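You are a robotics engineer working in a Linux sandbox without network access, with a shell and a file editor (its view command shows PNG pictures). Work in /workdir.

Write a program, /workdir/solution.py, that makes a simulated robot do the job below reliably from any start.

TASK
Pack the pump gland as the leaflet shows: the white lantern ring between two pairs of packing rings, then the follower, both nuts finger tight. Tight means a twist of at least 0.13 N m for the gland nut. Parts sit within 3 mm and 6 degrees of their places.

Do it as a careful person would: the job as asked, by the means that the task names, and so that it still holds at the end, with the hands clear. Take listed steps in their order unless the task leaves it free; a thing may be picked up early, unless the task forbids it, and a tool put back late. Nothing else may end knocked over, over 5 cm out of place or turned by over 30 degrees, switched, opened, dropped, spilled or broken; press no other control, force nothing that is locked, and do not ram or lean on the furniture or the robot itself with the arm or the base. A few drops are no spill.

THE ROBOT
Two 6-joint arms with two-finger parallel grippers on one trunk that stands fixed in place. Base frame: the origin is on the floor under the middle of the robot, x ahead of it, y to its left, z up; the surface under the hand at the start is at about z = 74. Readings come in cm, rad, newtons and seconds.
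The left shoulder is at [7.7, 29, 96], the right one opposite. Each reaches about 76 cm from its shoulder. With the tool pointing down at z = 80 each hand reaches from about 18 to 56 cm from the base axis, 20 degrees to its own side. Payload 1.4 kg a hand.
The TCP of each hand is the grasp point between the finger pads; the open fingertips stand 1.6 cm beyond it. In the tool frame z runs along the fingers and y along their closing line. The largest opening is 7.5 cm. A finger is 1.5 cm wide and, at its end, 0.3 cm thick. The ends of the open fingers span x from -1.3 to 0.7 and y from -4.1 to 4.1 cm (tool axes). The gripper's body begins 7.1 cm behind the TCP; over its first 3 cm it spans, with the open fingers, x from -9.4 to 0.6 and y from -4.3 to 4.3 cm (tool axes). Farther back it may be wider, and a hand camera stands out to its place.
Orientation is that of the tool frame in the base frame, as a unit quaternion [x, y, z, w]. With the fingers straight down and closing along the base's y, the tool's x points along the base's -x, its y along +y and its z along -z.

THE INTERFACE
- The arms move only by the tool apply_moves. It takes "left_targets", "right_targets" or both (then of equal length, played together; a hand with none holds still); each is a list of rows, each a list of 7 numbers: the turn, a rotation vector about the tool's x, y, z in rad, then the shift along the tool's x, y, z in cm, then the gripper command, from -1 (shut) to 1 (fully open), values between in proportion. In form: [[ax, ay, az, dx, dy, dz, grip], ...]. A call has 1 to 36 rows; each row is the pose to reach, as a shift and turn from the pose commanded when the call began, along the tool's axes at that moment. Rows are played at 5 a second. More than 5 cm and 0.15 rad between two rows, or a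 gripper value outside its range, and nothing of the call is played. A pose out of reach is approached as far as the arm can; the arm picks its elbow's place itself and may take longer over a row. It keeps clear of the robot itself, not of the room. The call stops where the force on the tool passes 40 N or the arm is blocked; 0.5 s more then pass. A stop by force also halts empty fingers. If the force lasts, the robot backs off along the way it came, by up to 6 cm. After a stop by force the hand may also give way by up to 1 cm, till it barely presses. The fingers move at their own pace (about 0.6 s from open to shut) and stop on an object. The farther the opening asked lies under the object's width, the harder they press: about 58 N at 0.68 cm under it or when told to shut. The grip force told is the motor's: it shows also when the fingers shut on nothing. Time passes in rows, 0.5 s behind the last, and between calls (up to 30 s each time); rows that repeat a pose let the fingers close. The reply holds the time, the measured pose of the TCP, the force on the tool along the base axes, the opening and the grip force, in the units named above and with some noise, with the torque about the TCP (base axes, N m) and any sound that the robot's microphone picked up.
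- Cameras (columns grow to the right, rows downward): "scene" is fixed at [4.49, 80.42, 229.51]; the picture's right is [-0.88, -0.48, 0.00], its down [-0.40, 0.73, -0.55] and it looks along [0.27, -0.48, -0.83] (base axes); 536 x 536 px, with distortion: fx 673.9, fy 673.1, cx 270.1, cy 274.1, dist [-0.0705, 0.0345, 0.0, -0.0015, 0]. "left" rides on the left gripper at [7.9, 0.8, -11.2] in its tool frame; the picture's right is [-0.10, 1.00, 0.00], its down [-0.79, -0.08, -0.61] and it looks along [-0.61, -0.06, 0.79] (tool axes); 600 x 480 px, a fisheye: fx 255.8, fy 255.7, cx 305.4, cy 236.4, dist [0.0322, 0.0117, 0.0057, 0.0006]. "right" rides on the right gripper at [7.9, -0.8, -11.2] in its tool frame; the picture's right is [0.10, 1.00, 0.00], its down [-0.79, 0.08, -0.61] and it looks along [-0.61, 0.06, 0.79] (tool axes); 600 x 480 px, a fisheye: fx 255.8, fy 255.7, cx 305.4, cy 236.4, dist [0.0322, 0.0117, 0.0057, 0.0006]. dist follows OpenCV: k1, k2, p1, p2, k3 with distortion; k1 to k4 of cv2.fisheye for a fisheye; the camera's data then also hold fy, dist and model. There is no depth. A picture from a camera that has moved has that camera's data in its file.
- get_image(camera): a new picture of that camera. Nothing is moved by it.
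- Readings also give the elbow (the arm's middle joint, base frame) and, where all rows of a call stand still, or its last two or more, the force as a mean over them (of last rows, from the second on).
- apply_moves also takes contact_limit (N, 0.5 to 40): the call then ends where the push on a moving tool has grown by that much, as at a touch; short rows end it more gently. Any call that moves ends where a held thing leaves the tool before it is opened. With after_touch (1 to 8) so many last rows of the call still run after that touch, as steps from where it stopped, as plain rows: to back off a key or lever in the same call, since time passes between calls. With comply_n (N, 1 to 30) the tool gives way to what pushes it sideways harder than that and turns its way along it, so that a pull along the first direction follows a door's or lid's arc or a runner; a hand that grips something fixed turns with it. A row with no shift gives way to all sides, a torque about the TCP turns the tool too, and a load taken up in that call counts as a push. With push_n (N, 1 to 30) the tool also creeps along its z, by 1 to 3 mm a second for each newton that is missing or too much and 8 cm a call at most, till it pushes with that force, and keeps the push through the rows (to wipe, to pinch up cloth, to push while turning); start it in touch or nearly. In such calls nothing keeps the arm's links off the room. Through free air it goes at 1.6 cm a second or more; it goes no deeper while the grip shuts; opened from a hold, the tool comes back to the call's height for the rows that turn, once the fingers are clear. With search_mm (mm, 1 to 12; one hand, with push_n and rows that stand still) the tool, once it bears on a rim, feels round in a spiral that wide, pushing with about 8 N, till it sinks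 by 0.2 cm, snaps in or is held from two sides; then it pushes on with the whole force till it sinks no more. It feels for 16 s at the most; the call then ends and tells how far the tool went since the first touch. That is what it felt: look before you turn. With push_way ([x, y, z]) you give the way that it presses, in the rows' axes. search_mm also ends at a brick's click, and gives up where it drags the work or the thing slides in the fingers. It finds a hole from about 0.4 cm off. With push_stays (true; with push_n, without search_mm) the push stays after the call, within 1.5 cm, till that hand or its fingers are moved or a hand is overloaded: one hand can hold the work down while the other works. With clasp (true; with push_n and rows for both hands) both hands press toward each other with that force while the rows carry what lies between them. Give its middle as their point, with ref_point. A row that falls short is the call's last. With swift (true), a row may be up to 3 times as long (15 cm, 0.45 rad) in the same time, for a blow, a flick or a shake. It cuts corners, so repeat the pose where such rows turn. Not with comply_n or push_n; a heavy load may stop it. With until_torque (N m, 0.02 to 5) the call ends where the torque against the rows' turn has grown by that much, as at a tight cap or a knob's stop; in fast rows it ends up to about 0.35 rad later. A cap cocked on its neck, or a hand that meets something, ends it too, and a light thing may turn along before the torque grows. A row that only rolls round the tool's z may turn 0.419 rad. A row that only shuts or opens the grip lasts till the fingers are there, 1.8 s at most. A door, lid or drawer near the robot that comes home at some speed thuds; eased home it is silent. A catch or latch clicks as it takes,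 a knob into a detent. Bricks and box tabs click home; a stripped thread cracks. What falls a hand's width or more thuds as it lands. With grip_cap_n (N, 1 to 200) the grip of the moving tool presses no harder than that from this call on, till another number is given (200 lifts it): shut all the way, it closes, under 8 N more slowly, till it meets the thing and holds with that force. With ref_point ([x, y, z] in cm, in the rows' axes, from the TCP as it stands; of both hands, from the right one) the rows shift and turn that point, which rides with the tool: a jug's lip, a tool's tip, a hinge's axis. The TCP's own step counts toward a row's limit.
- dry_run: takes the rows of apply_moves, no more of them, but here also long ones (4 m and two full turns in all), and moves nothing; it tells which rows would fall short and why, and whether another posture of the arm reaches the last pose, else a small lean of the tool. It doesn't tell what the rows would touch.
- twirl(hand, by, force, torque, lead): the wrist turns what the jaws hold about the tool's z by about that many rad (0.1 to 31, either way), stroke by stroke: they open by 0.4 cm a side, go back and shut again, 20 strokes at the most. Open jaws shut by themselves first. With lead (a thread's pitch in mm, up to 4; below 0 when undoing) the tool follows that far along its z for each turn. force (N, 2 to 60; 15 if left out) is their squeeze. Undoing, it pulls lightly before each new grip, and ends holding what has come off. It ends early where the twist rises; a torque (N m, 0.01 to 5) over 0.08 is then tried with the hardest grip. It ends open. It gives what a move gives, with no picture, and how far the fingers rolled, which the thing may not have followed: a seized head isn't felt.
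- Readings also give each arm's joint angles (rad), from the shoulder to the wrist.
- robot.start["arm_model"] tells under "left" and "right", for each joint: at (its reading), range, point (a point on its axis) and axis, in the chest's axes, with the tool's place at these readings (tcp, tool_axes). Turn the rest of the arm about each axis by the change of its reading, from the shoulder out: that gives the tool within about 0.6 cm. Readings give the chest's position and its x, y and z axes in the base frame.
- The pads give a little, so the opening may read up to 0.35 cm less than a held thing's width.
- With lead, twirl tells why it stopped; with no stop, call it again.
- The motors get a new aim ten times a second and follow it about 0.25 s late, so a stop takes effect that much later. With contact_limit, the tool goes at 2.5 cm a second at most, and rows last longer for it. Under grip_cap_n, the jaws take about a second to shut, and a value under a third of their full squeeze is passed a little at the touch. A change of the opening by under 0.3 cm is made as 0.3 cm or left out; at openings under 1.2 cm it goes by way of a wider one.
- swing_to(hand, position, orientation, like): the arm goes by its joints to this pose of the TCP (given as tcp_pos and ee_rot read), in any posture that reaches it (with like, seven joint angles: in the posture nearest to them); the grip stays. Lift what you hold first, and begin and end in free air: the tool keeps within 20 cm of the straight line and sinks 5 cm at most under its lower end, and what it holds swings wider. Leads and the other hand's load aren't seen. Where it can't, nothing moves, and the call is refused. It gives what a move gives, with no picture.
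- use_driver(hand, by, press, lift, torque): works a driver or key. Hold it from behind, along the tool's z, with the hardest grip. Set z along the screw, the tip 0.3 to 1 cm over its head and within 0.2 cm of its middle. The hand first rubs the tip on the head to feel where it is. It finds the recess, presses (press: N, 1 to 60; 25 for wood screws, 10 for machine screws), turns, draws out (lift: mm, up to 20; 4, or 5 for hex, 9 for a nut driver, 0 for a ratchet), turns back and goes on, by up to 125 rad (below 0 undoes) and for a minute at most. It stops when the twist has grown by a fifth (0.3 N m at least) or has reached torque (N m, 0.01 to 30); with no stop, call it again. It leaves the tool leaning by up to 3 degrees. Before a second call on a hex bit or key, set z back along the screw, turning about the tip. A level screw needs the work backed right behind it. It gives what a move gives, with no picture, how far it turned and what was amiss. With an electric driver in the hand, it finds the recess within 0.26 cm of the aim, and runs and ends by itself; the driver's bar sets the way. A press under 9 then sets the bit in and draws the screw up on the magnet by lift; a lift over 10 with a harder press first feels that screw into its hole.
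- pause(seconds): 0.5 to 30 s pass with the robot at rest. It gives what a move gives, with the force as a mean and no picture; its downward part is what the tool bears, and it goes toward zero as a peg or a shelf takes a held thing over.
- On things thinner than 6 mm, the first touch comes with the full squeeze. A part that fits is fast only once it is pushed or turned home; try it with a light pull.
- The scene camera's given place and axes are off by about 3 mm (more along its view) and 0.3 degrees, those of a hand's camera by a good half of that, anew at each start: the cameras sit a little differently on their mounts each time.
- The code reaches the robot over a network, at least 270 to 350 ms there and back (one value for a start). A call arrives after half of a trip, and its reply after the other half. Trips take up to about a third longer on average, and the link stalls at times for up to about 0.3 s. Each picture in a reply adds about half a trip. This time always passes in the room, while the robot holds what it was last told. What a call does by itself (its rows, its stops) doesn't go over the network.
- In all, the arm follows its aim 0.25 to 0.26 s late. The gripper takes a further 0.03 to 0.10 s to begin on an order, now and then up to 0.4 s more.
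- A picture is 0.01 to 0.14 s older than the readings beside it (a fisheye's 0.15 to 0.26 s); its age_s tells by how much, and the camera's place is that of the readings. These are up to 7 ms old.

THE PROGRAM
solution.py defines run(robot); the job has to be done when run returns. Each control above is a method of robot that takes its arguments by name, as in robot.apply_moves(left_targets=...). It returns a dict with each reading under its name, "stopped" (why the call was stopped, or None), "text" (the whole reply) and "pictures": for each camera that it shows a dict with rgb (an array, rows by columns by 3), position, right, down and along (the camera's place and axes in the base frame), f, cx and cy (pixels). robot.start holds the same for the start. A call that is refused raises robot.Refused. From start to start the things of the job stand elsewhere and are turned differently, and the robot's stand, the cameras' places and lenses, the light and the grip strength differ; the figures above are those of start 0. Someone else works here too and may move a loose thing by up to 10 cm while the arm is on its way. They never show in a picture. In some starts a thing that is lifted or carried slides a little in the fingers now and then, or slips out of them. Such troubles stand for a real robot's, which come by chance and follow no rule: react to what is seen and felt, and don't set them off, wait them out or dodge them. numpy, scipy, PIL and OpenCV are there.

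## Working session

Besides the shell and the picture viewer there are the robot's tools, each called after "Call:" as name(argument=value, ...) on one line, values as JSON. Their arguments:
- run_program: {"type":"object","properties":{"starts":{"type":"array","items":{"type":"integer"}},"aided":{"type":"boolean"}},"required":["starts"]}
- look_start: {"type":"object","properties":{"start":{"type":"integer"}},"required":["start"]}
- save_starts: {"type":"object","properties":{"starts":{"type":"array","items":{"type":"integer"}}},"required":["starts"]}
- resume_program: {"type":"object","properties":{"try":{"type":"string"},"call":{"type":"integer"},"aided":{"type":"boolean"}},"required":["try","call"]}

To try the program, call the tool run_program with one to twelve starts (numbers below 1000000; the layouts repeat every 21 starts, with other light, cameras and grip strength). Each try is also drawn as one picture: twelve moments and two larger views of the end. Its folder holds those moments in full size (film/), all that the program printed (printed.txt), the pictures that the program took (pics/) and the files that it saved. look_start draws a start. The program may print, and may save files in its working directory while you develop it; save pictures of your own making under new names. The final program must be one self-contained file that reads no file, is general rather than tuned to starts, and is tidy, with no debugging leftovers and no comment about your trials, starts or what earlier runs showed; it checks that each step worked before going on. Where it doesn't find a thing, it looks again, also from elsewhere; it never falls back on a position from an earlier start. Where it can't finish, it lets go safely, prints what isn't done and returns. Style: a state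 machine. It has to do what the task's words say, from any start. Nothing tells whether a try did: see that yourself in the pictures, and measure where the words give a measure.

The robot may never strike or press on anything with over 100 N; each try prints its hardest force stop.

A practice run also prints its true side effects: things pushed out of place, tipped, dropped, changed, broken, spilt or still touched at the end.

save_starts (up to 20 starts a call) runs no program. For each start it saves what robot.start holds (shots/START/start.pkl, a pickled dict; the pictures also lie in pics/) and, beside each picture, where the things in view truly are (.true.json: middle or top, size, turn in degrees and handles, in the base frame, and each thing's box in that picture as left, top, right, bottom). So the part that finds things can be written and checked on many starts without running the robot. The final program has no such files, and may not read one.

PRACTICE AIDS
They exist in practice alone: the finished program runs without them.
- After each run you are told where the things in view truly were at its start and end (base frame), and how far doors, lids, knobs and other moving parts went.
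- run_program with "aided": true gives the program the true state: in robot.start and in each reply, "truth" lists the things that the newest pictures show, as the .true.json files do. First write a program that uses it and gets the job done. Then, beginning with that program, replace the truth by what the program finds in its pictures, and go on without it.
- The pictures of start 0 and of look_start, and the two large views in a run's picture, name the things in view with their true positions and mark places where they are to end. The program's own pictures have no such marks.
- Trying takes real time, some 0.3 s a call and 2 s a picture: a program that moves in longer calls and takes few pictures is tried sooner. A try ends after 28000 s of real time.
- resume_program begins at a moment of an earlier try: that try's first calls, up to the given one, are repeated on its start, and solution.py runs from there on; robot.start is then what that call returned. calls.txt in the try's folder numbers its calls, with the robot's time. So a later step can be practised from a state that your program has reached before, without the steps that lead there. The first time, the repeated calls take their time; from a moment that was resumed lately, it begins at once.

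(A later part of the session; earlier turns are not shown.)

```bash
cd /workdir && cat src/g_job.py
```

```text
# --------------------------------------------------------- the state machine

ORDER = [PACKING_RING, PACKING_RING, LANTERN_RING, PACKING_RING, PACKING_RING, GLAND_FOLLOWER, GLAND_NUT, GLAND_NUT]
NUT_DOWN = 10.48                           # the height of a nut's foot just over the follower
GRIP_FORCE, FIRM_GRIP_FORCE = 30, 60
SNUG, TIGHT = 0.3, 0.43                    # N m over the arm's own friction
TIGHTENING_STEP = np.radians(7)
TIPPING_LEAN = np.radians(55)
EASY_BEND = 0.7
ON_STUD = [0.03, 0.03, 0.15, 0.005, 0.005, 0.25]     # how well the pose of a nut on its stud is known
MOST_TROUBLES, MOST_CHOICES, MOST_VISITS = 40, 150, 12
MOST_TURNS = 12 * 2 * np.pi
PITCH = 0.15
STIR_WAYS = np.pi * np.array([0, 1, 0.5, 1.5])
AIMS = [0, -0.15, 0.15, -0.3, 0.3]         # for try after try, along the line of sight, where the camera judges worst

# Places to look from: hand, x, y, z, heading and lean in degrees.
LOOKOUTS = [("right", 42, -20, 97, 15, 20), ("left", 42, 10, 97, -15, 20),
            ("right", 30, -28, 97, 0, 5), ("left", 30, 10, 97, -15, 5),
            ("right", 52, -30, 95, 35, 25), ("left", 52, 12, 95, -40, 25),
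            ("right", 44, -42, 97, -15, 20), ("left", 44, 32, 97, 10, 20)]


@dataclass
class Nut:
    """A nut that has been put on a stud."""
    plan: Plan
    pose: np.ndarray
    drag: float = 0.0      # the twist that the arm reads while the nut still runs free
    twist: float = 0.0     # over the drag, where its tightening ended
    turned: float = 0.0    # since the hand came to it
    seen: bool = True      # when the hand last came to it


class Job:
    """Each state is a method that does one step, checks it, and gives the next state."""

    def __init__(self, robot):
        self.hands = [Hand(robot, "right"), Hand(robot, "left")]
        self.bench = Bench()
        self.done = self.troubles = self.setbacks = self.lookouts = self.choices = 0
        self.plan = self.held = self.sweep = None
        self.nuts, self.stood_fast = {}, []

    @property
    def hand(self):
        return self.hands[0]

    @property
    def all_on(self):
        return self.done == len(ORDER)

    @property
    def kind(self):
        if self.plan and self.plan.part.kind is UPSET_FOLLOWER:
            return UPSET_FOLLOWER
        return GLAND_NUT if self.all_on else ORDER[self.done]

    @property
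    def side(self):
        """Which stud is in work."""
        return 1 if self.done < len(ORDER) - 1 or len(self.stood_fast) % 2 else -1

    @property
    def nut(self):
        return self.nuts.get(self.side)

    @property
    def seat(self):
        """Where the part in work goes on: the top of the shaft or of a stud."""
        return self.bench.pump @ frame((0, STUD_Y * self.side, STUD_TOP) if self.kind is GLAND_NUT else SHAFT_TOP * UP)

    # Moving and looking.

    def use(self, hand):
        """Makes a hand the working one, with the other out of its way."""
        if hand is not self.hand:
            self.park(self.hand)
            self.hands.reverse()
            hand.rest()

    def park(self, hand):
        side = np.sign(hand.shoulder[1])
        self.travel(hand, hand_pose((27, 40 * side, 101), 0.35 * side, 0.1))

    def rise(self, hand):
        """Straight up to the travel height."""
        start, bend = hand.pose, min(EASY_BEND, hand.angles[ELBOW])
        lift = (raised(start) - start)[:3, 3]
        if lift[2] > 1.5:
            poses = [shifted(start, share * lift) for share in (0.2, 0.5, 1)]
            hand.follow([hand.chain.solve(pose, hand.angles, bend)[0] for pose in poses])

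    def travel(self, hand, goal, opening=None):
        """Up, and across to the goal with the fingers at an opening."""
        self.rise(hand)
        hand.wanted = opening or hand.wanted
        solve, path = partial(hand.chain.solve, bend=EASY_BEND), []
        end = solve(raised(goal))[0]
        if np.linalg.norm((goal - hand.pose)[:2, 3]) > 8:
            hand.expect(end)
        for angles in np.linspace(hand.angles, end, 5)[1:]:
            path.append(solve(raised(hand.chain.forward(angles)[0]), angles)[0])
        hand.follow(path + [solve(goal, end)[0]])

    def look(self, doubt=0.006, span=9):
        """A picture from the working hand; the pump in it tells where that hand truly is."""
        hand, pump = self.hand, self.bench.pump
        view = hand.picture()
        screens = self.bench.fitted + [(part.kind.shape, part.pose) for part in self.bench.parts]
        screens += [(NUT, nut.pose) for nut in self.nuts.values()]
        if self.held is not None:
            screens.append((self.kind.shape, hand.pose @ self.held))
        fit = fit_thing(view, PUMP, pump, hand.doubt_about(pump, doubt), span, screens)
        over_pump = np.linalg.norm((hand.pose - pump)[:2, 3]) < 8
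        enough, plenty = (0.4, 0.45) if over_pump else (0.55, 0.66)
        for shift, wanted in [(0 * UP, 0.65)] + [(way, plenty) for way in (*np.eye(3), *-np.eye(3)) if over_pump]:
            if fit.share < wanted:
                wider = fit_thing(view, PUMP, shifted(pump, shift), hand.doubt_about(pump, 0.03), 40, screens)
                fit = wider if wider.share > max(plenty, fit.share + 0.08) and wider.count > 40 else fit
        if fit.share > enough and fit.count > 40:
            hand.believe(pump @ inverse(fit.pose) @ hand.pose)
            view.eye, view.anchored = hand.pose @ hand.mount, True
        return view

    def see_part(self, view, guess, doubt, span=6):
        """The pose of the part in work, near a guess; it looks wider if it isn't right there."""
        if self.kind is not PACKING_RING:
            view.blocked = view.unlit
        shape = NUT_OVER_FOLLOWER if self.kind is GLAND_NUT and guess[2, 3] > TABLE + FLANGE_TOP else self.kind.shape
        screens = [(PUMP, self.bench.pump)]
        fit = fit_thing(view, shape, guess, doubt, span, screens)
        if fit.share < 0.62:
            wider = fit_thing(view, shape, guess, np.multiply(doubt, 3 ** np.ndim(doubt)), 17, screens)
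            fit = wider if wider.share > fit.share + 0.1 else fit
        if fit.share < 0.42 or fit.count < 30:
            raise Trouble(f"the {self.kind.name} isn't where it should be")
        return fit.pose

    @property
    def holding(self):
        return self.held is not None and 0.8 < self.hand.opening / self.kind.width < 1.25

    def see_held(self):
        """The pose of the part in the fingers, in which it may have slid."""
        if not self.holding:
            raise Trouble(f"the {self.kind.name} has left the fingers")
        view = self.look()
        axes = np.kron(np.eye(2), self.held[:3, :3].T) * [0.12, 0.04, 0.12, 0.02, 0.05, 0.02]
        pose = self.see_part(view, self.hand.pose @ self.held, axes @ axes.T)
        self.held = inverse(self.hand.pose) @ pose
        return pose

    def tool_for(self, foot, heading=None):
        """The tool's pose that has the held part upright with its foot at a point; with no heading, over its seat."""
        tool = hand_pose((0, 0, 0), self.plan.seat_heading if heading is None else heading, self.plan.lean)
        part = tool @ self.held
        turn = np.cross(part[:3, 2], UP)
        if self.kind is GLAND_FOLLOWER and heading is None:
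            turn[2] = wrap(yaw_of(self.bench.pump) - yaw_of(part), np.pi)
        tool = frame(turn=turn) @ tool
        return shifted(tool, foot - (tool @ self.held)[:3, 3])

    def outline(self, tool):
        """The corners of the held part with the tool at a pose."""
        return carry(tool @ self.held, np.vstack([prism.corners for prism in self.kind.shape]))

    def on_axis(self, height):
        """The point at a height over the bench on the shaft's or the stud's axis."""
        return self.seat[:3, 3] * (1, 1, 0) + (TABLE + height) * UP

    def lower_to(self, height):
        self.hand.move(self.tool_for(self.on_axis(height)), pace=0.2, free=False)

    def let_go(self, by=1.5):
        self.hand.rest()
        self.hand.open_to(min(FULL_OPENING, self.hand.opening + by))
        self.held, self.hand.load = None, 0.0

    def next_part(self):
        self.done += 1
        self.lookouts = self.setbacks = 0
        self.bench.failed = []
        return self.choose

    # States.

    def begin(self):
        for hand in self.hands:
            hand.calibrate(View(hand.robot.start["pictures"][hand.name]))
        self.park(self.hands[1])
        return self.locate_pump

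    def go_to_lookout(self):
        name, x, y, z, heading, lean = LOOKOUTS[self.lookouts % len(LOOKOUTS)]
        self.lookouts += 1
        self.use(next(hand for hand in self.hands if hand.name == name))
        self.travel(self.hand, hand_pose((x, y, z), *np.radians([heading, lean])), FULL_OPENING)

    def locate_pump(self):
        """The readings tell where a hand is but hardly how it is turned, so it takes both hands to place the pump."""
        sightings = {}
        while len(sightings) < 2:
            if self.lookouts >= 2 * len(LOOKOUTS):
                return self.give_up
            self.go_to_lookout()
            view = self.hand.picture()
            seen = find_pump(view, self.hand)
            if seen is not None:
                sightings[self.hand] = view, self.hand.pose, inverse(seen) @ self.hand.pose, self.hand.angles
        read, from_pump = (np.array([sighting[i][:3, 3] for sighting in sightings.values()]) for i in (1, 2))
        turn = (heading_of(read[1] - read[0]) - heading_of(from_pump[1] - from_pump[0])) * UP
        middle = np.mean(read - carry(frame(turn=turn), from_pump), 0)
        self.bench.pump = frame((*middle[:2], TABLE), turn)
        for hand, (view, _, tool, angles) in sightings.items():
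            view.eye, view.anchored = self.bench.pump @ tool @ hand.mount, True
            hand.believe(self.bench.pump @ tool, angles)
            self.bench.take_stock(view)
        self.lookouts = 0
        return self.choose

    def search(self):
        if self.lookouts >= 2 * len(LOOKOUTS):
            return self.give_up
        self.go_to_lookout()
        view = self.look(0.012, 14)
        self.bench.take_stock(view)
        lost = self.lookouts > len(LOOKOUTS) and not self.bench.all_of(self.kind)
        if lost and view.anchored and self.kind in (GLAND_FOLLOWER, UPSET_FOLLOWER):
            self.sweep = self.bench.sweep(self.hand, find_lumps(view, [(PUMP, self.bench.pump)]))
        return self.lay_flat if self.sweep else self.choose

    def lay_flat(self):
        """Tips over a follower that stands on its side."""
        hand, (start, end), self.sweep = self.hand, self.sweep, None
        self.travel(hand, shifted(start, 4 * UP), SWEEP_OPENING)
        self.look()
        hand.move(start, end, pace=0.2, free=False)
        self.travel(hand, raised(end), FULL_OPENING)
        self.bench.take_stock(self.look(0.012, 14))
        return self.choose

    def choose(self):
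        self.choices += 1
        if self.all_on:
            return self.reach_nut
        if self.choices > MOST_CHOICES:
            return self.give_up
        self.plan = self.bench.plan(self.hands, self.bench.all_of(self.kind), self.seat)
        return self.approach if self.plan else self.search

    def approach(self):
        plan = self.plan
        self.use(plan.hand)
        back = 20 * max(0, plan.lean - 0.55) * level_way(plan.heading)      # keeps the part in a leaning hand's view
        goal = grip_pose(self.kind, plan.part.pose[:3, 3] - back, plan.heading, plan.lean)
        self.travel(self.hand, raised(goal), plan.opening)
        found = self.bench.take_stock(self.look(0.012, 14))
        self.bench.forget(plan.part)
        same = [part for part in found if part.kind.name == self.kind.name and part.distance(plan.part) < 3]
        self.plan = self.bench.plan([self.hand], same, self.seat)
        if self.plan:
            return self.descend
        self.bench.failed.append(plan)
        return self.choose

    def descend(self):
        hand, plan, part = self.hand, self.plan, self.plan.part
        heading = plan.heading - yaw_of(part.pose)

        def goal(rise=0.0):
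            return grip_pose(self.kind, part.pose[:3, 3] + rise * UP, yaw_of(part.pose) + heading, plan.lean)

        self.travel(hand, raised(goal()), plan.opening)
        hand.move(goal(6), goal(3))
        part.pose = self.see_part(self.look(), part.pose, [0.6, 0.6, 0.25, 0.015, 0.015, 0.15], 12)
        hand.move(goal(0.35), pace=0.25)
        for leeway in (1, 1, 1.2, 1.4, 1.6):
            part.pose = self.see_part(self.look(), part.pose, [0.3, 0.3, 0.15, 0.01, 0.01, 0.1])
            error = goal()[:3, 3] - hand.pose[:3, 3]
            along, across, up = carry(frame(turn=-hand.heading * UP), error) / leeway
            if abs(along) < 0.25 and abs(across) < (0.3 if self.kind is GLAND_FOLLOWER else 0.45) and -0.2 < up < 0.2:
                return self.grasp
            hand.home_in(hand.pose[:3, 3], error)
        raise Trouble(f"the fingers don't get round the {self.kind.name}")

    def grasp(self):
        hand, part = self.hand, self.plan.part
        self.bench.forget(part)
        grip = self.plan.heading - yaw_of(part.pose)
        turn = turn_in_grip(self.kind, grip)
        hand.open_to(0, grip_cap_n=FIRM_GRIP_FORCE if self.kind is UPSET_FOLLOWER else GRIP_FORCE)
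        if not 0.9 < hand.opening / self.kind.width < 1.25:
            raise Trouble(f"the fingers missed the {self.kind.name}")
        self.held, hand.load = inverse(hand.pose) @ part.pose @ frame(turn=turn * UP), self.kind.weight
        self.held[1, 3] = self.setbacks = self.lookouts = 0
        pose = self.see_part(self.look(), hand.pose @ self.held, [0.15, 0.15, 0.1, 0.02, 0.02, 0.15])
        self.held = inverse(hand.pose) @ pose
        if can_tip_over(self.kind, grip, self.plan.lean):
            return self.tip_over
        return self.set_down if self.plan.seat_heading is None else self.align

    def tip_over(self):
        """Stands the follower on one end, a little past upright, from where it sinks onto its neck."""
        hand = self.hand
        for spot, aside in product(self.bench.free_spots(), (1.75, -1.75)):
            tool = hand_pose(spot, bearing(hand, spot) + aside, -TIPPING_LEAN)
            tool = shifted(tool, (TABLE + 0.3 - self.outline(tool)[:, 2].min()) * UP)
            away = tool @ frame(-7 * UP)
            room = np.vstack([carry(pose, hand_points(FULL_OPENING)) for pose in (tool, away)]) * (1, 1, 0) + TABLE * UP
            if self.bench.gap(room) > 3 and strain(hand, tool, away) < 1:
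                break
        upright = hand_pose(spot + (TRAVEL_HEIGHT + 4) * UP, bearing(hand, spot), LEANS[0])
        self.travel(hand, upright)
        self.travel(hand, shifted(tool, 4 * UP))
        self.look()
        hand.move(shifted(tool, UP), tool, pace=0.3, free=False)
        self.let_go(FULL_OPENING)
        hand.move(away, pace=0.3, free=False)
        self.travel(hand, upright)
        self.bench.take_stock(self.look(0.012, 14))
        return self.choose

    def set_down(self):
        hand = self.hand
        for spot in self.bench.free_spots():
            tool = self.tool_for(spot, bearing(hand, spot))
            room = np.r_[carry(tool, hand_points(FULL_OPENING)), self.outline(tool)]
            if self.bench.gap(room) > 1.5 and strain(hand, tool) < 1:
                break
        self.travel(hand, shifted(tool, 4 * UP))
        self.look()
        hand.move(shifted(tool, UP), shifted(tool, -0.3 * UP), pace=0.3, free=False)
        self.bench.parts.append(Part(self.kind, frame(spot, yaw_of(tool @ self.held) * UP)))
        self.let_go()
        return self.choose

    def align(self):
        """Brings the part just over the shaft or stud, where a dip will put it on."""
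        hand, short = self.hand, 0.05 if self.kind is GLAND_NUT else 0.1
        top = self.seat[:3, 3] + (AIMS[self.setbacks % len(AIMS)] - short) * level_way(self.plan.seat_heading)
        near, skew_limit = (0.08, 2.5) if self.kind is GLAND_FOLLOWER else (0.08 if self.kind is GLAND_NUT else 0.11, 5)
        self.travel(hand, self.tool_for(top + 2 * UP))
        for leeway in 0.02 * np.array([0, 0, 0, 1, 2, 3, 4, 5]):
            foot = self.see_held()[:3, 3]
            goal = self.tool_for(hand.dip_end(top, top[2] + 0.5))
            shift, turn = (goal @ self.held)[:3, 3] - foot, turn_of(goal @ inverse(hand.pose))
            aside = np.linalg.norm(hand.dip_end(foot, top[2]) - top)
            square = self.kind is not GLAND_FOLLOWER or abs(turn[2]) < 0.03
            if aside < 0.2 and foot[2] < top[2] - 0.1 or aside < near + leeway and shift[2] > -0.5 and square:
                return self.start_nut if self.kind is GLAND_NUT else self.thread_shaft
            if np.degrees(np.linalg.norm(turn[:2])) > skew_limit or aside > 0.8:
                hand.move(shifted(goal, 0.5 * UP), pace=0.3)
            else:
                hand.home_in(foot, shift, turn)
        raise Trouble(f"the {self.kind.name} can't be lined up")

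    def thread_shaft(self):
        foot = (self.hand.pose @ self.held)[:3, 3]
        self.hand.dip(foot, foot[2] - self.seat[2, 3] + 1.4)
        part = self.see_held()
        if part[2, 3] > self.seat[2, 3] - 0.55 or np.linalg.norm((part - self.seat)[:2, 3]) > 0.45:
            raise Trouble(f"the {self.kind.name} didn't go over the shaft")
        return self.thread_studs if self.kind is GLAND_FOLLOWER else self.drop_ring

    def drop_ring(self):
        self.lower_to(FLANGE_TOP + 0.7)
        self.look()
        if (self.hand.pose @ self.held)[2, 3] > TABLE + SHAFT_TOP - 1.2:
            raise Trouble(f"the {self.kind.name} sticks on the shaft")
        self.let_go()
        self.setbacks = 0
        return self.check_ring

    def check_ring(self):
        view, pump = self.look(), self.bench.pump[:3, 3]
        facing = frame(pump, heading_of(pump - view.eye[:3, 3]) * UP)
        fit = fit_thing(view, FREE_SHAFT, facing, [0.04] * 3 + [0.002] * 3)
        if fit.share > 0.7 - 0.1 * self.setbacks:
            return self.next_part()
        self.setbacks += 1
        return self.tamp_ring if self.setbacks < 6 else self.give_up

    def tamp_ring(self):
        """Presses with both fingertips on a ring that hangs at the bore's mouth, and stirs it."""
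        hand, heading = self.hand, self.plan.seat_heading

        def tool(height, aside=(0, 0, 0)):
            return grip_pose(PACKING_RING, self.on_axis(height) + aside, heading, self.plan.lean)

        hand.move(tool(SHAFT_TOP - 0.7), pace=0.3)
        hand.open_to(3.3)
        stir = [tool(FLANGE_TOP - 0.3, 0.25 * level_way(heading + way)) for way in STIR_WAYS]
        hand.move(tool(FLANGE_TOP - 0.3), *stir, tool(FLANGE_TOP + 1.5), pace=0.2, free=False)
        hand.open_to(5.8)
        return self.check_ring

    def thread_studs(self):
        hand, touch = self.hand, STUD_TOP - FOLLOWER_NECK
        for twist in (0, 0.04, 0.06, 0.08):
            self.lower_to(touch + 0.5)
            foot = self.see_held()[:3, 3]
            turn = turn_of(self.tool_for(foot) @ inverse(hand.pose))[2]
            down = self.on_axis(touch - 1.2) - foot
            wriggle = [np.r_[down, 0, 0, turn + side * twist] for side in (0, 1, -1, 0)]
            hand.nudge(foot, np.r_[0, 0, 0, 0, 0, turn], *wriggle, free=False)
            if self.see_held()[2, 3] < TABLE + touch - 0.35:
                return self.seat_follower
        raise Trouble("the follower doesn't go over the studs")

    def seat_follower(self):
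        hand = self.hand
        for press in (0.8, 1.5, 2.2, 3.0):
            self.lower_to(STACK_TOP - press)
            foot = self.see_held()[:3, 3]
            if foot[2] < TABLE + STACK_TOP + 0.2:
                self.lower_to(foot[2] - TABLE)
                self.let_go()
                self.bench.fitted = [(FOLLOWER, self.bench.pump @ frame(STACK_TOP * UP))]
                return self.next_part()
            hand.nudge(foot, *[(0, 0, -0.5) + 0.3 * level_way(way) for way in STIR_WAYS], free=False)
        raise Trouble("the follower doesn't go down on the packing")

    def start_nut(self):
        """Sets the nut on the stud, turns it, and tries with a light pull whether it has caught."""
        hand, seat, first = self.hand, self.seat[:3, 3], self.plan.seat_heading
        self.nuts[self.side] = Nut(self.plan, frame(seat - 0.2 * UP, (first - STROKE) * UP))
        foot = (hand.pose @ self.held)[:3, 3]
        hand.dip(foot, foot[2] - seat[2] + 0.7)
        self.see_held()
        stroke = [self.tool_for(seat - 0.45 * UP, first - share * STROKE) for share in np.linspace(0.1, 1, 10)]
        hand.move(*stroke, free=False)
        hand.nudge(seat, 0.8 * UP, free=False)
        self.look()
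        foot = (hand.pose @ self.held)[:3, 3]
        if foot[2] > seat[2] + 0.05 or not self.holding:
            raise Trouble("the nut hasn't caught the thread")
        hand.nudge(foot, -0.1 * UP, free=False)
        self.note_nut(np.clip(foot[2], seat[2] - 0.3, seat[2] - 0.05), hand.heading)
        self.held = None
        return self.grip_nut

    def at_nut(self, heading, rise=0.0):
        return grip_pose(GLAND_NUT, self.nut.pose[:3, 3] + rise * UP, heading, self.plan.lean)

    def flats_heading(self, share=0.15):
        """The heading nearest to a share of the stroke at which the fingers meet two flats of the nut."""
        middle = self.plan.seat_heading - share * STROKE
        return middle + wrap(yaw_of(self.nut.pose) - middle, np.pi / 3)

    def swing(self, heading, **options):
        """Swings the hand about the nut on the stud."""
        way = heading - self.hand.heading
        shares = np.linspace(1, 0, 2 + int(abs(way) / 0.235))[1:]
        self.hand.move(*[self.at_nut(heading - share * way) for share in shares], **options)

    def note_nut(self, height, yaw):
        self.nut.pose = frame((*self.seat[:2, 3], height), yaw * UP)

    def see_nut(self, rises, yaws):
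        """The best fit of the nut on its stud, from guesses around its last known pose."""
        view, screens = self.look(), [(PUMP, self.bench.pump)]
        view.blocked = view.unlit
        guesses = [self.nut.pose @ frame(rise * UP, np.radians(yaw) * UP) for rise, yaw in product(rises, yaws)]
        fits = [fit_thing(view, NUT_OVER_FOLLOWER, guess, ON_STUD, 0, screens) for guess in guesses]
        return max(fits, key=lambda fit: fit.share)

    def reach_nut(self):
        """Brings the open fingers to the nut on a stud."""
        self.plan, self.nut.turned = self.nut.plan, 0.0
        self.use(self.plan.hand)
        self.travel(self.hand, self.at_nut(self.flats_heading(0.5), 3), GLAND_NUT.openings[0])
        fit = self.see_nut((0,) if self.all_on else (-0.2, 0, 0.25, 0.5), (0, 20, 40))
        self.nut.seen = fit.share > 0.5
        if self.nut.seen:
            self.note_nut(fit.pose[2, 3], yaw_of(fit.pose))
        self.hand.move(*[self.at_nut(self.flats_heading(0.5), rise) for rise in (2, 0.2)], pace=0.25)
        return self.grip_nut

    def grip_nut(self):
        """Swings the open fingers back to the start of a stroke and shuts them on the nut."""
        hand = self.hand
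        hand.wanted = GLAND_NUT.openings[0]
        hand.expect(hand.solve(self.at_nut(self.flats_heading())))
        self.swing(self.flats_heading())
        for most in (2.0, 0.6):
            self.look()
            error = (self.at_nut(hand.heading) - hand.pose)[:3, 3]
            if np.linalg.norm(error) > most:
                raise Trouble("the fingers don't get round the nut on the stud")
            if np.linalg.norm(error) > (0.15 if self.all_on else 0.3):
                hand.home_in(hand.pose[:3, 3], error)
            if np.linalg.norm(error) < 0.6:
                break
        hand.open_to(0, grip_cap_n=FIRM_GRIP_FORCE if self.all_on else GRIP_FORCE)
        if not 0.9 < hand.opening / GLAND_NUT.width < 1.25:
            if not self.nut.seen and not self.all_on:
                del self.nuts[self.side]
            raise Trouble("the fingers missed the nut on the stud")
        return self.tighten_nut if self.all_on else self.run_nut_down

    def turn_nut(self, heading):
        before = self.hand.heading
        self.swing(heading, free=False)
        turn = before - self.hand.heading
        self.note_nut(self.nut.pose[2, 3] - PITCH * turn / (2 * np.pi), self.hand.heading)
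        self.nut.turned += turn

    def run_nut_down(self):
        """One stroke. Neither nut is tightened before both are down, or the follower would tilt."""
        nut = self.nut
        self.turn_nut(self.plan.seat_heading - STROKE)
        bears = self.hand.twist - nut.drag > SNUG
        if nut.pose[2, 3] < TABLE + NUT_DOWN + 0.2 or bears:
            fit = self.see_nut((-0.15, 0, 0.15), (0,))
            if fit.share > 0.5:
                self.note_nut((nut.pose[2, 3] + fit.pose[2, 3]) / 2, yaw_of(nut.pose))
            if nut.pose[2, 3] < TABLE + NUT_DOWN + 0.2 * bears:
                self.let_go()
                self.next_part()
                return self.grip_nut if self.all_on else self.choose
        nut.drag += 0.4 * (self.hand.twist - nut.drag)
        return self.grip_nut if nut.turned < MOST_TURNS else self.give_up

    def tighten_nut(self):
        """One stroke in short steps, which ends where the twist has risen enough."""
        hand, nut = self.hand, self.nut
        for heading in np.arange(hand.heading, self.plan.seat_heading - STROKE, -TIGHTENING_STEP)[1:]:
            self.turn_nut(heading)
            pried_open = hand.opening > GLAND_NUT.width + 0.04
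            if hand.twist - nut.drag > (SNUG if pried_open else TIGHT):
                return self.leave_nut
        return self.grip_nut if nut.turned < MOST_TURNS else self.give_up

    def leave_nut(self):
        """A nut that still turned may have eased the other, so they are tried by turns until neither gives."""
        self.nut.twist = self.hand.twist - self.nut.drag
        self.let_go()
        self.stood_fast.append(self.nut.turned < 0.35)
        if self.stood_fast[-2:] != [True, True]:
            return self.reach_nut if len(self.stood_fast) < MOST_VISITS else self.give_up
        print("Done; the nuts stand fast at", " and ".join(f"{nut.twist:.2f}" for nut in self.nuts.values()), "N m")
        return self.withdraw

    def recover(self):
        hand = self.hand
        self.troubles += 1
        self.setbacks += 1
        if self.troubles > MOST_TROUBLES:
            return self.give_up
        hand.rest()
        if self.holding:
            return self.align if self.setbacks % len(AIMS) and self.plan.seat_heading is not None else self.set_down
        over_seat = self.held is not None and np.linalg.norm((hand.pose @ self.held - self.seat)[:2, 3]) < 1.5
        self.held, hand.load = None, 0.0
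        hand.wanted = max(hand.opening, self.kind.openings[1])
        if self.kind is GLAND_NUT and self.nut:
            hand.open_to(GLAND_NUT.openings[0])
            return self.reach_nut
        self.rise(hand)
        if self.bench.pump is None:
            return self.locate_pump
        if self.plan:
            self.bench.forget(self.plan.part)
            self.bench.failed.append(self.plan)
        self.bench.take_stock(self.look(0.012, 14))
        return self.count_rings if over_seat and self.kind in (PACKING_RING, LANTERN_RING) else self.choose

    def count_rings(self):
        """A ring that got away over the shaft has gone into the bore if the bench is one short."""
        self.bench.parts, self.lookouts = [], 0
        while len(self.bench.all_of(self.kind)) < ORDER[self.done:].count(self.kind):
            if self.lookouts == len(LOOKOUTS):
                self.use(self.plan.hand)
                over_shaft = self.on_axis(SHAFT_TOP + 1)
                self.travel(self.hand, grip_pose(self.kind, over_shaft, self.plan.seat_heading, self.plan.lean))
                return self.check_ring
            self.go_to_lookout()
            self.bench.take_stock(self.look(0.012, 14))
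        return self.choose

    def give_up(self):
        print("Not done:", ", ".join([kind.name for kind in ORDER[self.done:]] + ["tightening the nuts"]))
        if self.holding:
            with suppress(Trouble, self.hand.robot.Refused):
                self.set_down()
        with suppress(Trouble, self.hand.robot.Refused):
            self.let_go()
        return self.withdraw

    def withdraw(self):
        with suppress(Trouble, self.hand.robot.Refused):
            self.park(self.hand)
        return None


def run(robot):
    job = Job(robot)
    state = job.begin
    while state:
        try:
            state = state()
        except Exception as trouble:
            print(trouble)
            state = job.recover if job.troubles <= MOST_TROUBLES else None
```

```bash
cd /workdir && cat src/a_geom.py src/c_kin.py src/d_hand.py
```

```text
"""Packs a pump gland: two packing rings, the lantern ring, two packing rings, the follower and two nuts.

Things are found by fitting their outlines to the hand cameras' pictures. The arms' readings are off by
degrees, so the pump, which stands fixed, serves in each picture as the mark that tells where the hand truly is.
"""
from collections import namedtuple
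from contextlib import suppress
from dataclasses import dataclass
from functools import cache, partial
from itertools import product

import cv2
import numpy as np
from scipy.spatial.transform import Rotation

# ------------------------------------------------------------------ geometry

UP = np.array([0.0, 0.0, 1.0])


def frame(shift=(0, 0, 0), turn=(0, 0, 0)):
    """A pose from a shift and a rotation vector."""
    pose = np.eye(4)
    pose[:3, :3] = Rotation.from_rotvec(np.array(turn, float)).as_matrix()
    pose[:3, 3] = shift
    return pose


def inverse(pose):
    return np.linalg.inv(pose)


def carry(pose, points):
    return np.asarray(points, float) @ pose[:3, :3].T + pose[:3, 3]


def turn_of(pose):
    return Rotation.from_matrix(pose[:3, :3]).as_rotvec()


def heading_of(way):
    return np.arctan2(way[1], way[0])


def yaw_of(pose):
    return heading_of(pose[:3, 0])


def wrap(angle, period=2 * np.pi):
    return (angle + period / 2) % period - period / 2


def unit(vectors):
    return vectors / (np.linalg.norm(vectors, axis=-1, keepdims=True) + 1e-12)


def shifted(pose, by):
    return frame(by) @ pose


def level_way(heading):
    return np.array([np.cos(heading), np.sin(heading), 0.0])


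class View:
    """One picture with its lens and the camera's pose as the robot reads it."""

    def __init__(self, picture):
        self.rgb = np.asarray(picture["rgb"], np.float32)
        axes = np.array([picture["right"], picture["down"], picture["along"]], float).T
        self.pose = frame(picture["position"], Rotation.from_matrix(axes).as_rotvec())
        self.focal = np.array([picture["f"], picture.get("fy", picture["f"])])
        self.centre = np.array([picture["cx"], picture["cy"]])
        self.dist = np.asarray(picture.get("dist", np.zeros(5)), float)
        self.fisheye = picture.get("model") == "fisheye"
        self.eye, self.anchored = self.pose, False
        self.unlit = np.zeros(self.rgb.shape[:2], np.uint8)
        if self.fisheye:
            black = (cv2.blur(self.rgb.max(2), (5, 5)) < 8).astype(np.uint8)
            rows, columns = np.indices(black.shape)
            black[np.hypot(columns - self.centre[0], rows - self.centre[1]) < 1.1 * self.focal[0]] = 0
            self.unlit = cv2.dilate(black, np.ones((13, 13), np.uint8))
        self.blocked = self.unlit.copy()

    def project(self, points):
        """Pixels of points given in the camera's frame."""
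        k, xy, z = self.dist, points[..., :2], points[..., 2:]
        if self.fisheye:
            r = np.linalg.norm(xy, axis=-1, keepdims=True) + 1e-9
            angle = np.minimum(np.arctan2(r, z), 1.6)
            a2 = angle ** 2
            flat = xy / r * angle * (1 + a2 * (k[0] + a2 * (k[1] + a2 * (k[2] + a2 * k[3]))))
        else:
            xy = np.clip(xy / np.maximum(z, 1e-3), -2, 2)
            r2 = (xy ** 2).sum(-1, keepdims=True)
            skew = k[[3, 2]]
            flat = xy * (1 + r2 * (k[0] + r2 * (k[1] + r2 * k[4])) + 2 * (xy @ skew)[..., None]) + r2 * skew
        return flat * self.focal + self.centre

    def sees(self, pixels):
        height, width = self.blocked.shape
        x, y = np.rint(pixels[..., 0]).astype(int), np.rint(pixels[..., 1]).astype(int)
        inside = (x > 2) & (y > 2) & (x < width - 3) & (y < height - 3)
        return inside & (self.blocked[y.clip(0, height - 1), x.clip(0, width - 1)] == 0)

    def sample(self, pixels):
        pixels = pixels.astype(np.float32)
        return cv2.remap(self.rgb, pixels[..., 0], pixels[..., 1], cv2.INTER_CUBIC,
                         borderMode=cv2.BORDER_REPLICATE)

    def cover(self, mask, points):
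        """Marks the outline of some points (camera frame) in a mask."""
        outline = cv2.convexHull(np.rint(self.project(points)).astype(np.int32))
        cv2.fillConvexPoly(mask, outline, 1)
        cv2.polylines(mask, [outline], True, 1, 3)


# ---------------------------------------------------------------- kinematics

JOINTS = [0, 1, 3, 4, 5, 6]
SHOULDER, ELBOW, LEAST_BEND = 1, 2, 0.3


def hand_pose(point, heading, lean):
    """The tool with its fingers down and leaning toward the heading, closing level across it."""
    return frame(point, heading * UP) @ frame(turn=(0, np.pi - lean, 0))


class Chain:
    """Forward and inverse kinematics of one arm."""

    def __init__(self, model, chest):
        self.home = np.array(model["at"])[JOINTS]
        self.low, self.high = np.array(model["range"])[JOINTS].T
        self.points = carry(chest, model["point"])[JOINTS]
        self.axes = unit(np.array(model["axis"])[JOINTS] @ chest[:3, :3].T)
        self.cross = [np.cross(np.eye(3), axis) for axis in self.axes]
        self.tool = chest @ frame(model["tcp"], Rotation.from_matrix(np.array(model["tool_axes"]).T).as_rotvec())

    def forward(self, angles):
        """The tool's pose and its Jacobian."""
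        turn, shift, axes, points = np.eye(3), np.zeros(3), [], []
        for angle, axis, point, cross in zip(angles - self.home, self.axes, self.points, self.cross):
            axes.append(turn @ axis)
            points.append(turn @ point + shift)
            turn = turn @ (np.eye(3) + np.sin(angle) * cross + (1 - np.cos(angle)) * cross @ cross)
            shift = points[-1] - turn @ point
        pose = np.eye(4)
        pose[:3, :3], pose[:3, 3] = turn, shift
        pose = pose @ self.tool
        return pose, np.c_[np.cross(axes, pose[:3, 3] - np.array(points)), axes].T

    def solve(self, target, seed=None, bend=LEAST_BEND):
        """Joint angles for a pose or the nearest to it, and how far (about cm) they miss it."""
        angles = np.array(self.home if seed is None else seed)
        weights, low = np.array([1, 1, 1, 20, 20, 20]), np.where(np.arange(6) == ELBOW, bend, self.low)
        for _ in range(40):
            pose, jacobian = self.forward(angles)
            error = weights * np.r_[target[:3, 3] - pose[:3, 3], turn_of(target @ inverse(pose))]
            jacobian, free = jacobian * weights[:, None], np.ones(6, bool)
            for _ in range(2):
                slopes = jacobian * free
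                step = slopes.T @ np.linalg.solve(slopes @ slopes.T + 0.3 * np.eye(6), error)
                free &= np.where(step > 0, angles < self.high, angles > low)
            if np.abs(step).max() < 2e-5:
                break
            angles = np.clip(angles + step / max(1, np.abs(step).max() / 0.4), low, self.high)
        return angles, np.linalg.norm(error)

    def between(self, start, end, shift, turn):
        """Evenly spaced joint angles up to the end, so close that the tool never steps farther than this."""
        count = 1
        while True:
            path = np.linspace(start, end, count + 1)
            poses = [self.forward(angles)[0] for angles in path]
            steps = [inverse(a) @ b for a, b in zip(poses, poses[1:])]
            longest = max(max(np.linalg.norm(step[:3, 3]) / shift, np.linalg.norm(turn_of(step)) / turn)
                          for step in steps)
            if longest < 1:
                return list(path[1:])
            count = int(count * longest) + 1


# -------------------------------------------------------------------- a hand

FRICTION = np.array([9, 27, 20, 17, 17, 15]) * 1e-3     # how far each joint trails its command
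BACKLASH = np.array([4, 0, 0, 0, 2.5, 2.5]) * 1e-3      # play between motor and link, either way
DEAD_BAND = np.array([0.7, 2, 3, 1.3, 1.3, 2]) * 1e-3       # steps too small to try
SAG = np.array([1.6, 1.6, 1.6, 10, 10, 10]) * 1e-4      # how far each joint yields for each N cm of load
STIR = 0.012
STRETCHED = 0.39                                        # the elbow's reading at the end of the reach


class Trouble(Exception):
    """A step that went wrong."""


class Hand:
    """One arm: its readings, its command, and how the true arm differs from both."""

    def __init__(self, robot, name):
        self.robot, self.name = robot, name
        start = robot.start
        chest = frame(start["chest position"], Rotation.from_matrix(np.array(start["chest axes"]).T).as_rotvec())
        self.chain = Chain(start["arm_model"][name], chest)
        self.shoulder = self.chain.points[0]
        self.mount = inverse(self.chain.tool) @ View(start["pictures"][name]).pose
        self.offset, self.slack, self.offsets_seen = np.zeros(6), np.zeros(6), []
        self.lag, self.load = np.array([-FRICTION, FRICTION]), 0.0
        self.motors = self.chain.home
        self.note(start)
        self.aim, self.command = self.chain.tool, self.motors
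        self.wanted = self.asked = FULL_OPENING

    @property
    def angles(self):
        return self.motors + self.offset + self.slack

    @property
    def pose(self):
        return self.chain.forward(self.angles)[0]

    @property
    def heading(self):
        return wrap(yaw_of(self.pose) - np.pi)

    def note(self, reply):
        self.opening, self.twist = reply[self.name + "_gripper_width"], reply[self.name + "_wrist_torque"][2]
        motors = np.array(reply[self.name + "_joint angles"])[JOINTS]
        self.slack = np.clip(self.slack - (motors - self.motors), -BACKLASH, BACKLASH)
        self.motors = motors

    def solve(self, pose, seed=None):
        angles, miss = self.chain.solve(pose, self.angles if seed is None else seed, STRETCHED + self.offset[ELBOW])
        if miss > 1:
            raise Trouble(f"the {self.name} hand can't reach {np.round(pose[:3, 3])}")
        return angles

    def sag(self, angles):
        return SAG * self.load * self.chain.forward(angles)[1][2]

    def commands(self, path):
        """Joint commands that lead along a path in spite of friction, backlash and load."""
        at, command, way, rows = self.angles, self.motors, np.zeros(6), []
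        for goal in path:
            moving = np.abs(goal - at) > DEAD_BAND
            way = np.where(moving, np.sign(goal - at), way)
            ahead = goal - self.offset + way * BACKLASH + np.where(way > 0, self.lag[1], self.lag[0])
            at, command = np.where(moving, goal, at), np.where(moving, ahead, command)
            rows.append(np.clip(command + self.sag(goal), self.chain.low, self.chain.high))
        return rows, way

    def play(self, commands, **options):
        """Sets the fingers, then sends joint commands as rows of tool poses; gives the reason of a stop."""
        poses, last = [self.aim] * (self.wanted != self.asked), self.command
        for command in commands:
            poses += [self.chain.forward(angles)[0] for angles in self.chain.between(last, command, 4.7, 0.14)]
            last = command
        self.asked, grip = self.wanted, 2 * self.wanted / FULL_OPENING - 1
        for first in range(0, len(poses), 36):
            chunk = poses[first:first + 36]
            steps = [inverse(self.aim) @ pose for pose in chunk]
            rows = [[*map(float, turn_of(step)), *map(float, step[:3, 3]), float(grip)] for step in steps]
            reply = self.robot.apply_moves(**{self.name + "_targets": rows}, **options)
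            self.note(reply)
            self.aim, self.command = chunk[-1], last
            if reply["stopped"]:
                self.aim, self.command, self.asked = self.chain.forward(self.motors)[0], self.motors, None
                return reply["stopped"]
            if "out of reach" in reply["text"]:
                self.rest()
                break
        return None

    def rest(self):
        """Commands the arm to where it is. That ends any push, and any doubt about its last command."""
        command = self.motors + self.sag(self.angles)
        aim = self.chain.forward(command)[0]
        with suppress(self.robot.Refused):
            reply = self.robot.swing_to(hand=self.name, position=aim[:3, 3].tolist(),
                                        orientation=Rotation.from_matrix(aim[:3, :3]).as_quat().tolist(),
                                        like=np.insert(command, 2, 0).tolist())
            self.note(reply)
            self.command = self.motors if reply["stopped"] else command
            self.aim = self.chain.forward(self.command)[0]

    def follow(self, waypoints, pace=1.0, free=True, **options):
        """Goes through joint waypoints; in free air it also learns how far the joints trail."""
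        path, last = [], self.angles
        for goal in waypoints:
            if path and np.abs(goal - last).max() < 1e-4:
                continue
            path += self.chain.between(last, goal, 4.2 * pace, 0.125 * pace)
            before, last = path[-2] if len(path) > 1 else last, goal
        path[-1:] = [before + (last - before) * share for share in (0.6, 0.9, 1.0, 1.0)]
        commands, way = self.commands(path)
        began = self.motors
        stopped = self.play(commands, **options)
        if stopped:
            raise Trouble(f"the {self.name} arm was stopped: {stopped}")
        if free and self.command is commands[-1]:
            self.learn_lag(way, self.motors - began)

    def learn_lag(self, way, moved):
        """A joint that has moved shows its lag; one that sticks shows that its lag is larger still."""
        trail = self.command - self.sag(self.angles) - self.motors
        for joint in np.flatnonzero(way):
            side = int(way[joint] > 0)
            excess = np.clip(trail[joint] - self.lag[side, joint], -0.015, 0.015)
            if way[joint] * moved[joint] > 0.001:
                self.lag[side, joint] += 0.7 * excess
            elif way[joint] * excess > 0:
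                self.lag[side, joint] += excess
        self.lag = np.clip(self.lag, -2 * FRICTION, 2 * FRICTION)

    def move(self, *poses, **options):
        waypoints = []
        for pose in poses:
            waypoints.append(self.solve(pose, waypoints[-1] if waypoints else None))
        self.follow(waypoints, **options)

    def slopes(self, point):
        """The Jacobian of a point that rides with the tool."""
        tool, jacobian = self.chain.forward(self.angles)
        jacobian[:3] += np.cross(jacobian[3:].T, point - tool[:3, 3]).T
        return jacobian

    def dip(self, point, depth):
        """Lowers a point with the shoulder alone, which strays least, and then stirs it with the wrist."""
        shoulder, _, nod, sway = np.eye(6)[SHOULDER:SHOULDER + 4]
        low = self.angles - shoulder * depth / self.slopes(point)[2, SHOULDER]
        self.follow([low + STIR * way for way in (0, nod, -nod, sway - nod, nod - sway, 0)], pace=0.1, free=False)

    def dip_end(self, point, height):
        """Where a dip brings the point at that height."""
        way = self.slopes(point)[:3, SHOULDER]
        return point + way * (height - point[2]) / way[2]

    def nudge(self, point, *steps, **options):
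        """Small steps (shift, turn) of a point that rides with the tool. The elbow, which sticks, is left out."""
        weights = np.array([30, 30, 10, 15, 15, 60])
        system = np.r_[self.slopes(point) * weights[:, None], np.diag([30, 15, 1e5, 5, 5, 5])]
        goals = [np.r_[weights * np.r_[step, np.zeros(6 - len(step))], np.zeros(6)] for step in steps]
        waypoints = [self.angles + np.linalg.lstsq(system, goal, rcond=None)[0] for goal in goals]
        self.follow(waypoints, pace=0.12, **options)

    def home_in(self, point, shift, turn=(0, 0, 0)):
        """Nudges in free air until the motors' readings show that the shift is made."""
        riding, goal = carry(inverse(self.pose), point), frame(turn=turn) @ self.pose
        for _ in range(3):
            at = carry(self.pose, riding)
            self.nudge(at, np.r_[point + shift - at, turn_of(goal @ inverse(self.pose))])
            miss = point + shift - carry(self.pose, riding)
            if np.linalg.norm(miss[:2]) < 0.06 and abs(miss[2]) < 0.2:
                return

    def open_to(self, opening, **options):
        self.wanted = opening
        stopped = self.play([self.command], **options)
        if stopped:
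            raise Trouble(f"the {self.name} fingers were stopped: {stopped}")

    def picture(self):
        """A new picture from this hand, with the fingers blocked out."""
        view = View(self.robot.get_image(camera=self.name)["pictures"][self.name])
        self.block_fingers(view)
        view.eye = self.pose @ self.mount
        return view

    def block_fingers(self, view):
        for block in hand_blocks(self.opening):
            edges = np.linspace(block[:, None], block[None, :], 5)
            view.cover(view.blocked, carry(inverse(self.mount), edges.reshape(-1, 3)))

    def calibrate(self, view):
        """Finds how the camera sits on the hand from the fingertips in its picture."""
        tips, guess = fingertips(self.opening), inverse(self.mount)
        tool, share = fit_shape(view, tips, guess, [0.2, 0.2, 0.2, 0.003, 0.003, 0.003],
                                start=search_shape(view, tips, guess, 8))
        if share > 0.5:
            self.mount = inverse(tool)

    def doubt_about(self, pose, joint_doubt):
        """The covariance, in its own frame, of a fixed thing's pose as this hand knows it."""
        jacobian = self.slopes(pose[:3, 3])
        spread = np.r_[pose[:3, :3].T @ jacobian[:3], pose[:3, :3].T @ jacobian[3:]] * joint_doubt
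        return spread @ spread.T + np.diag(np.square([0.08] * 3 + [0.001] * 3))

    def believe(self, pose, angles=None):
        """Takes the pose as the tool's true one, now or when the arm was thought to have these angles."""
        angles = self.angles if angles is None else angles
        self.offset = self.offset + self.chain.solve(pose, angles, 0)[0] - angles
        self.offsets_seen.insert(0, (angles, self.offset))

    def expect(self, angles):
        """Takes up the joint offsets that were seen in the posture most like this one."""
        if self.offsets_seen:
            self.offset = min(self.offsets_seen, key=lambda seen: np.linalg.norm(seen[0] - angles))[1]
```

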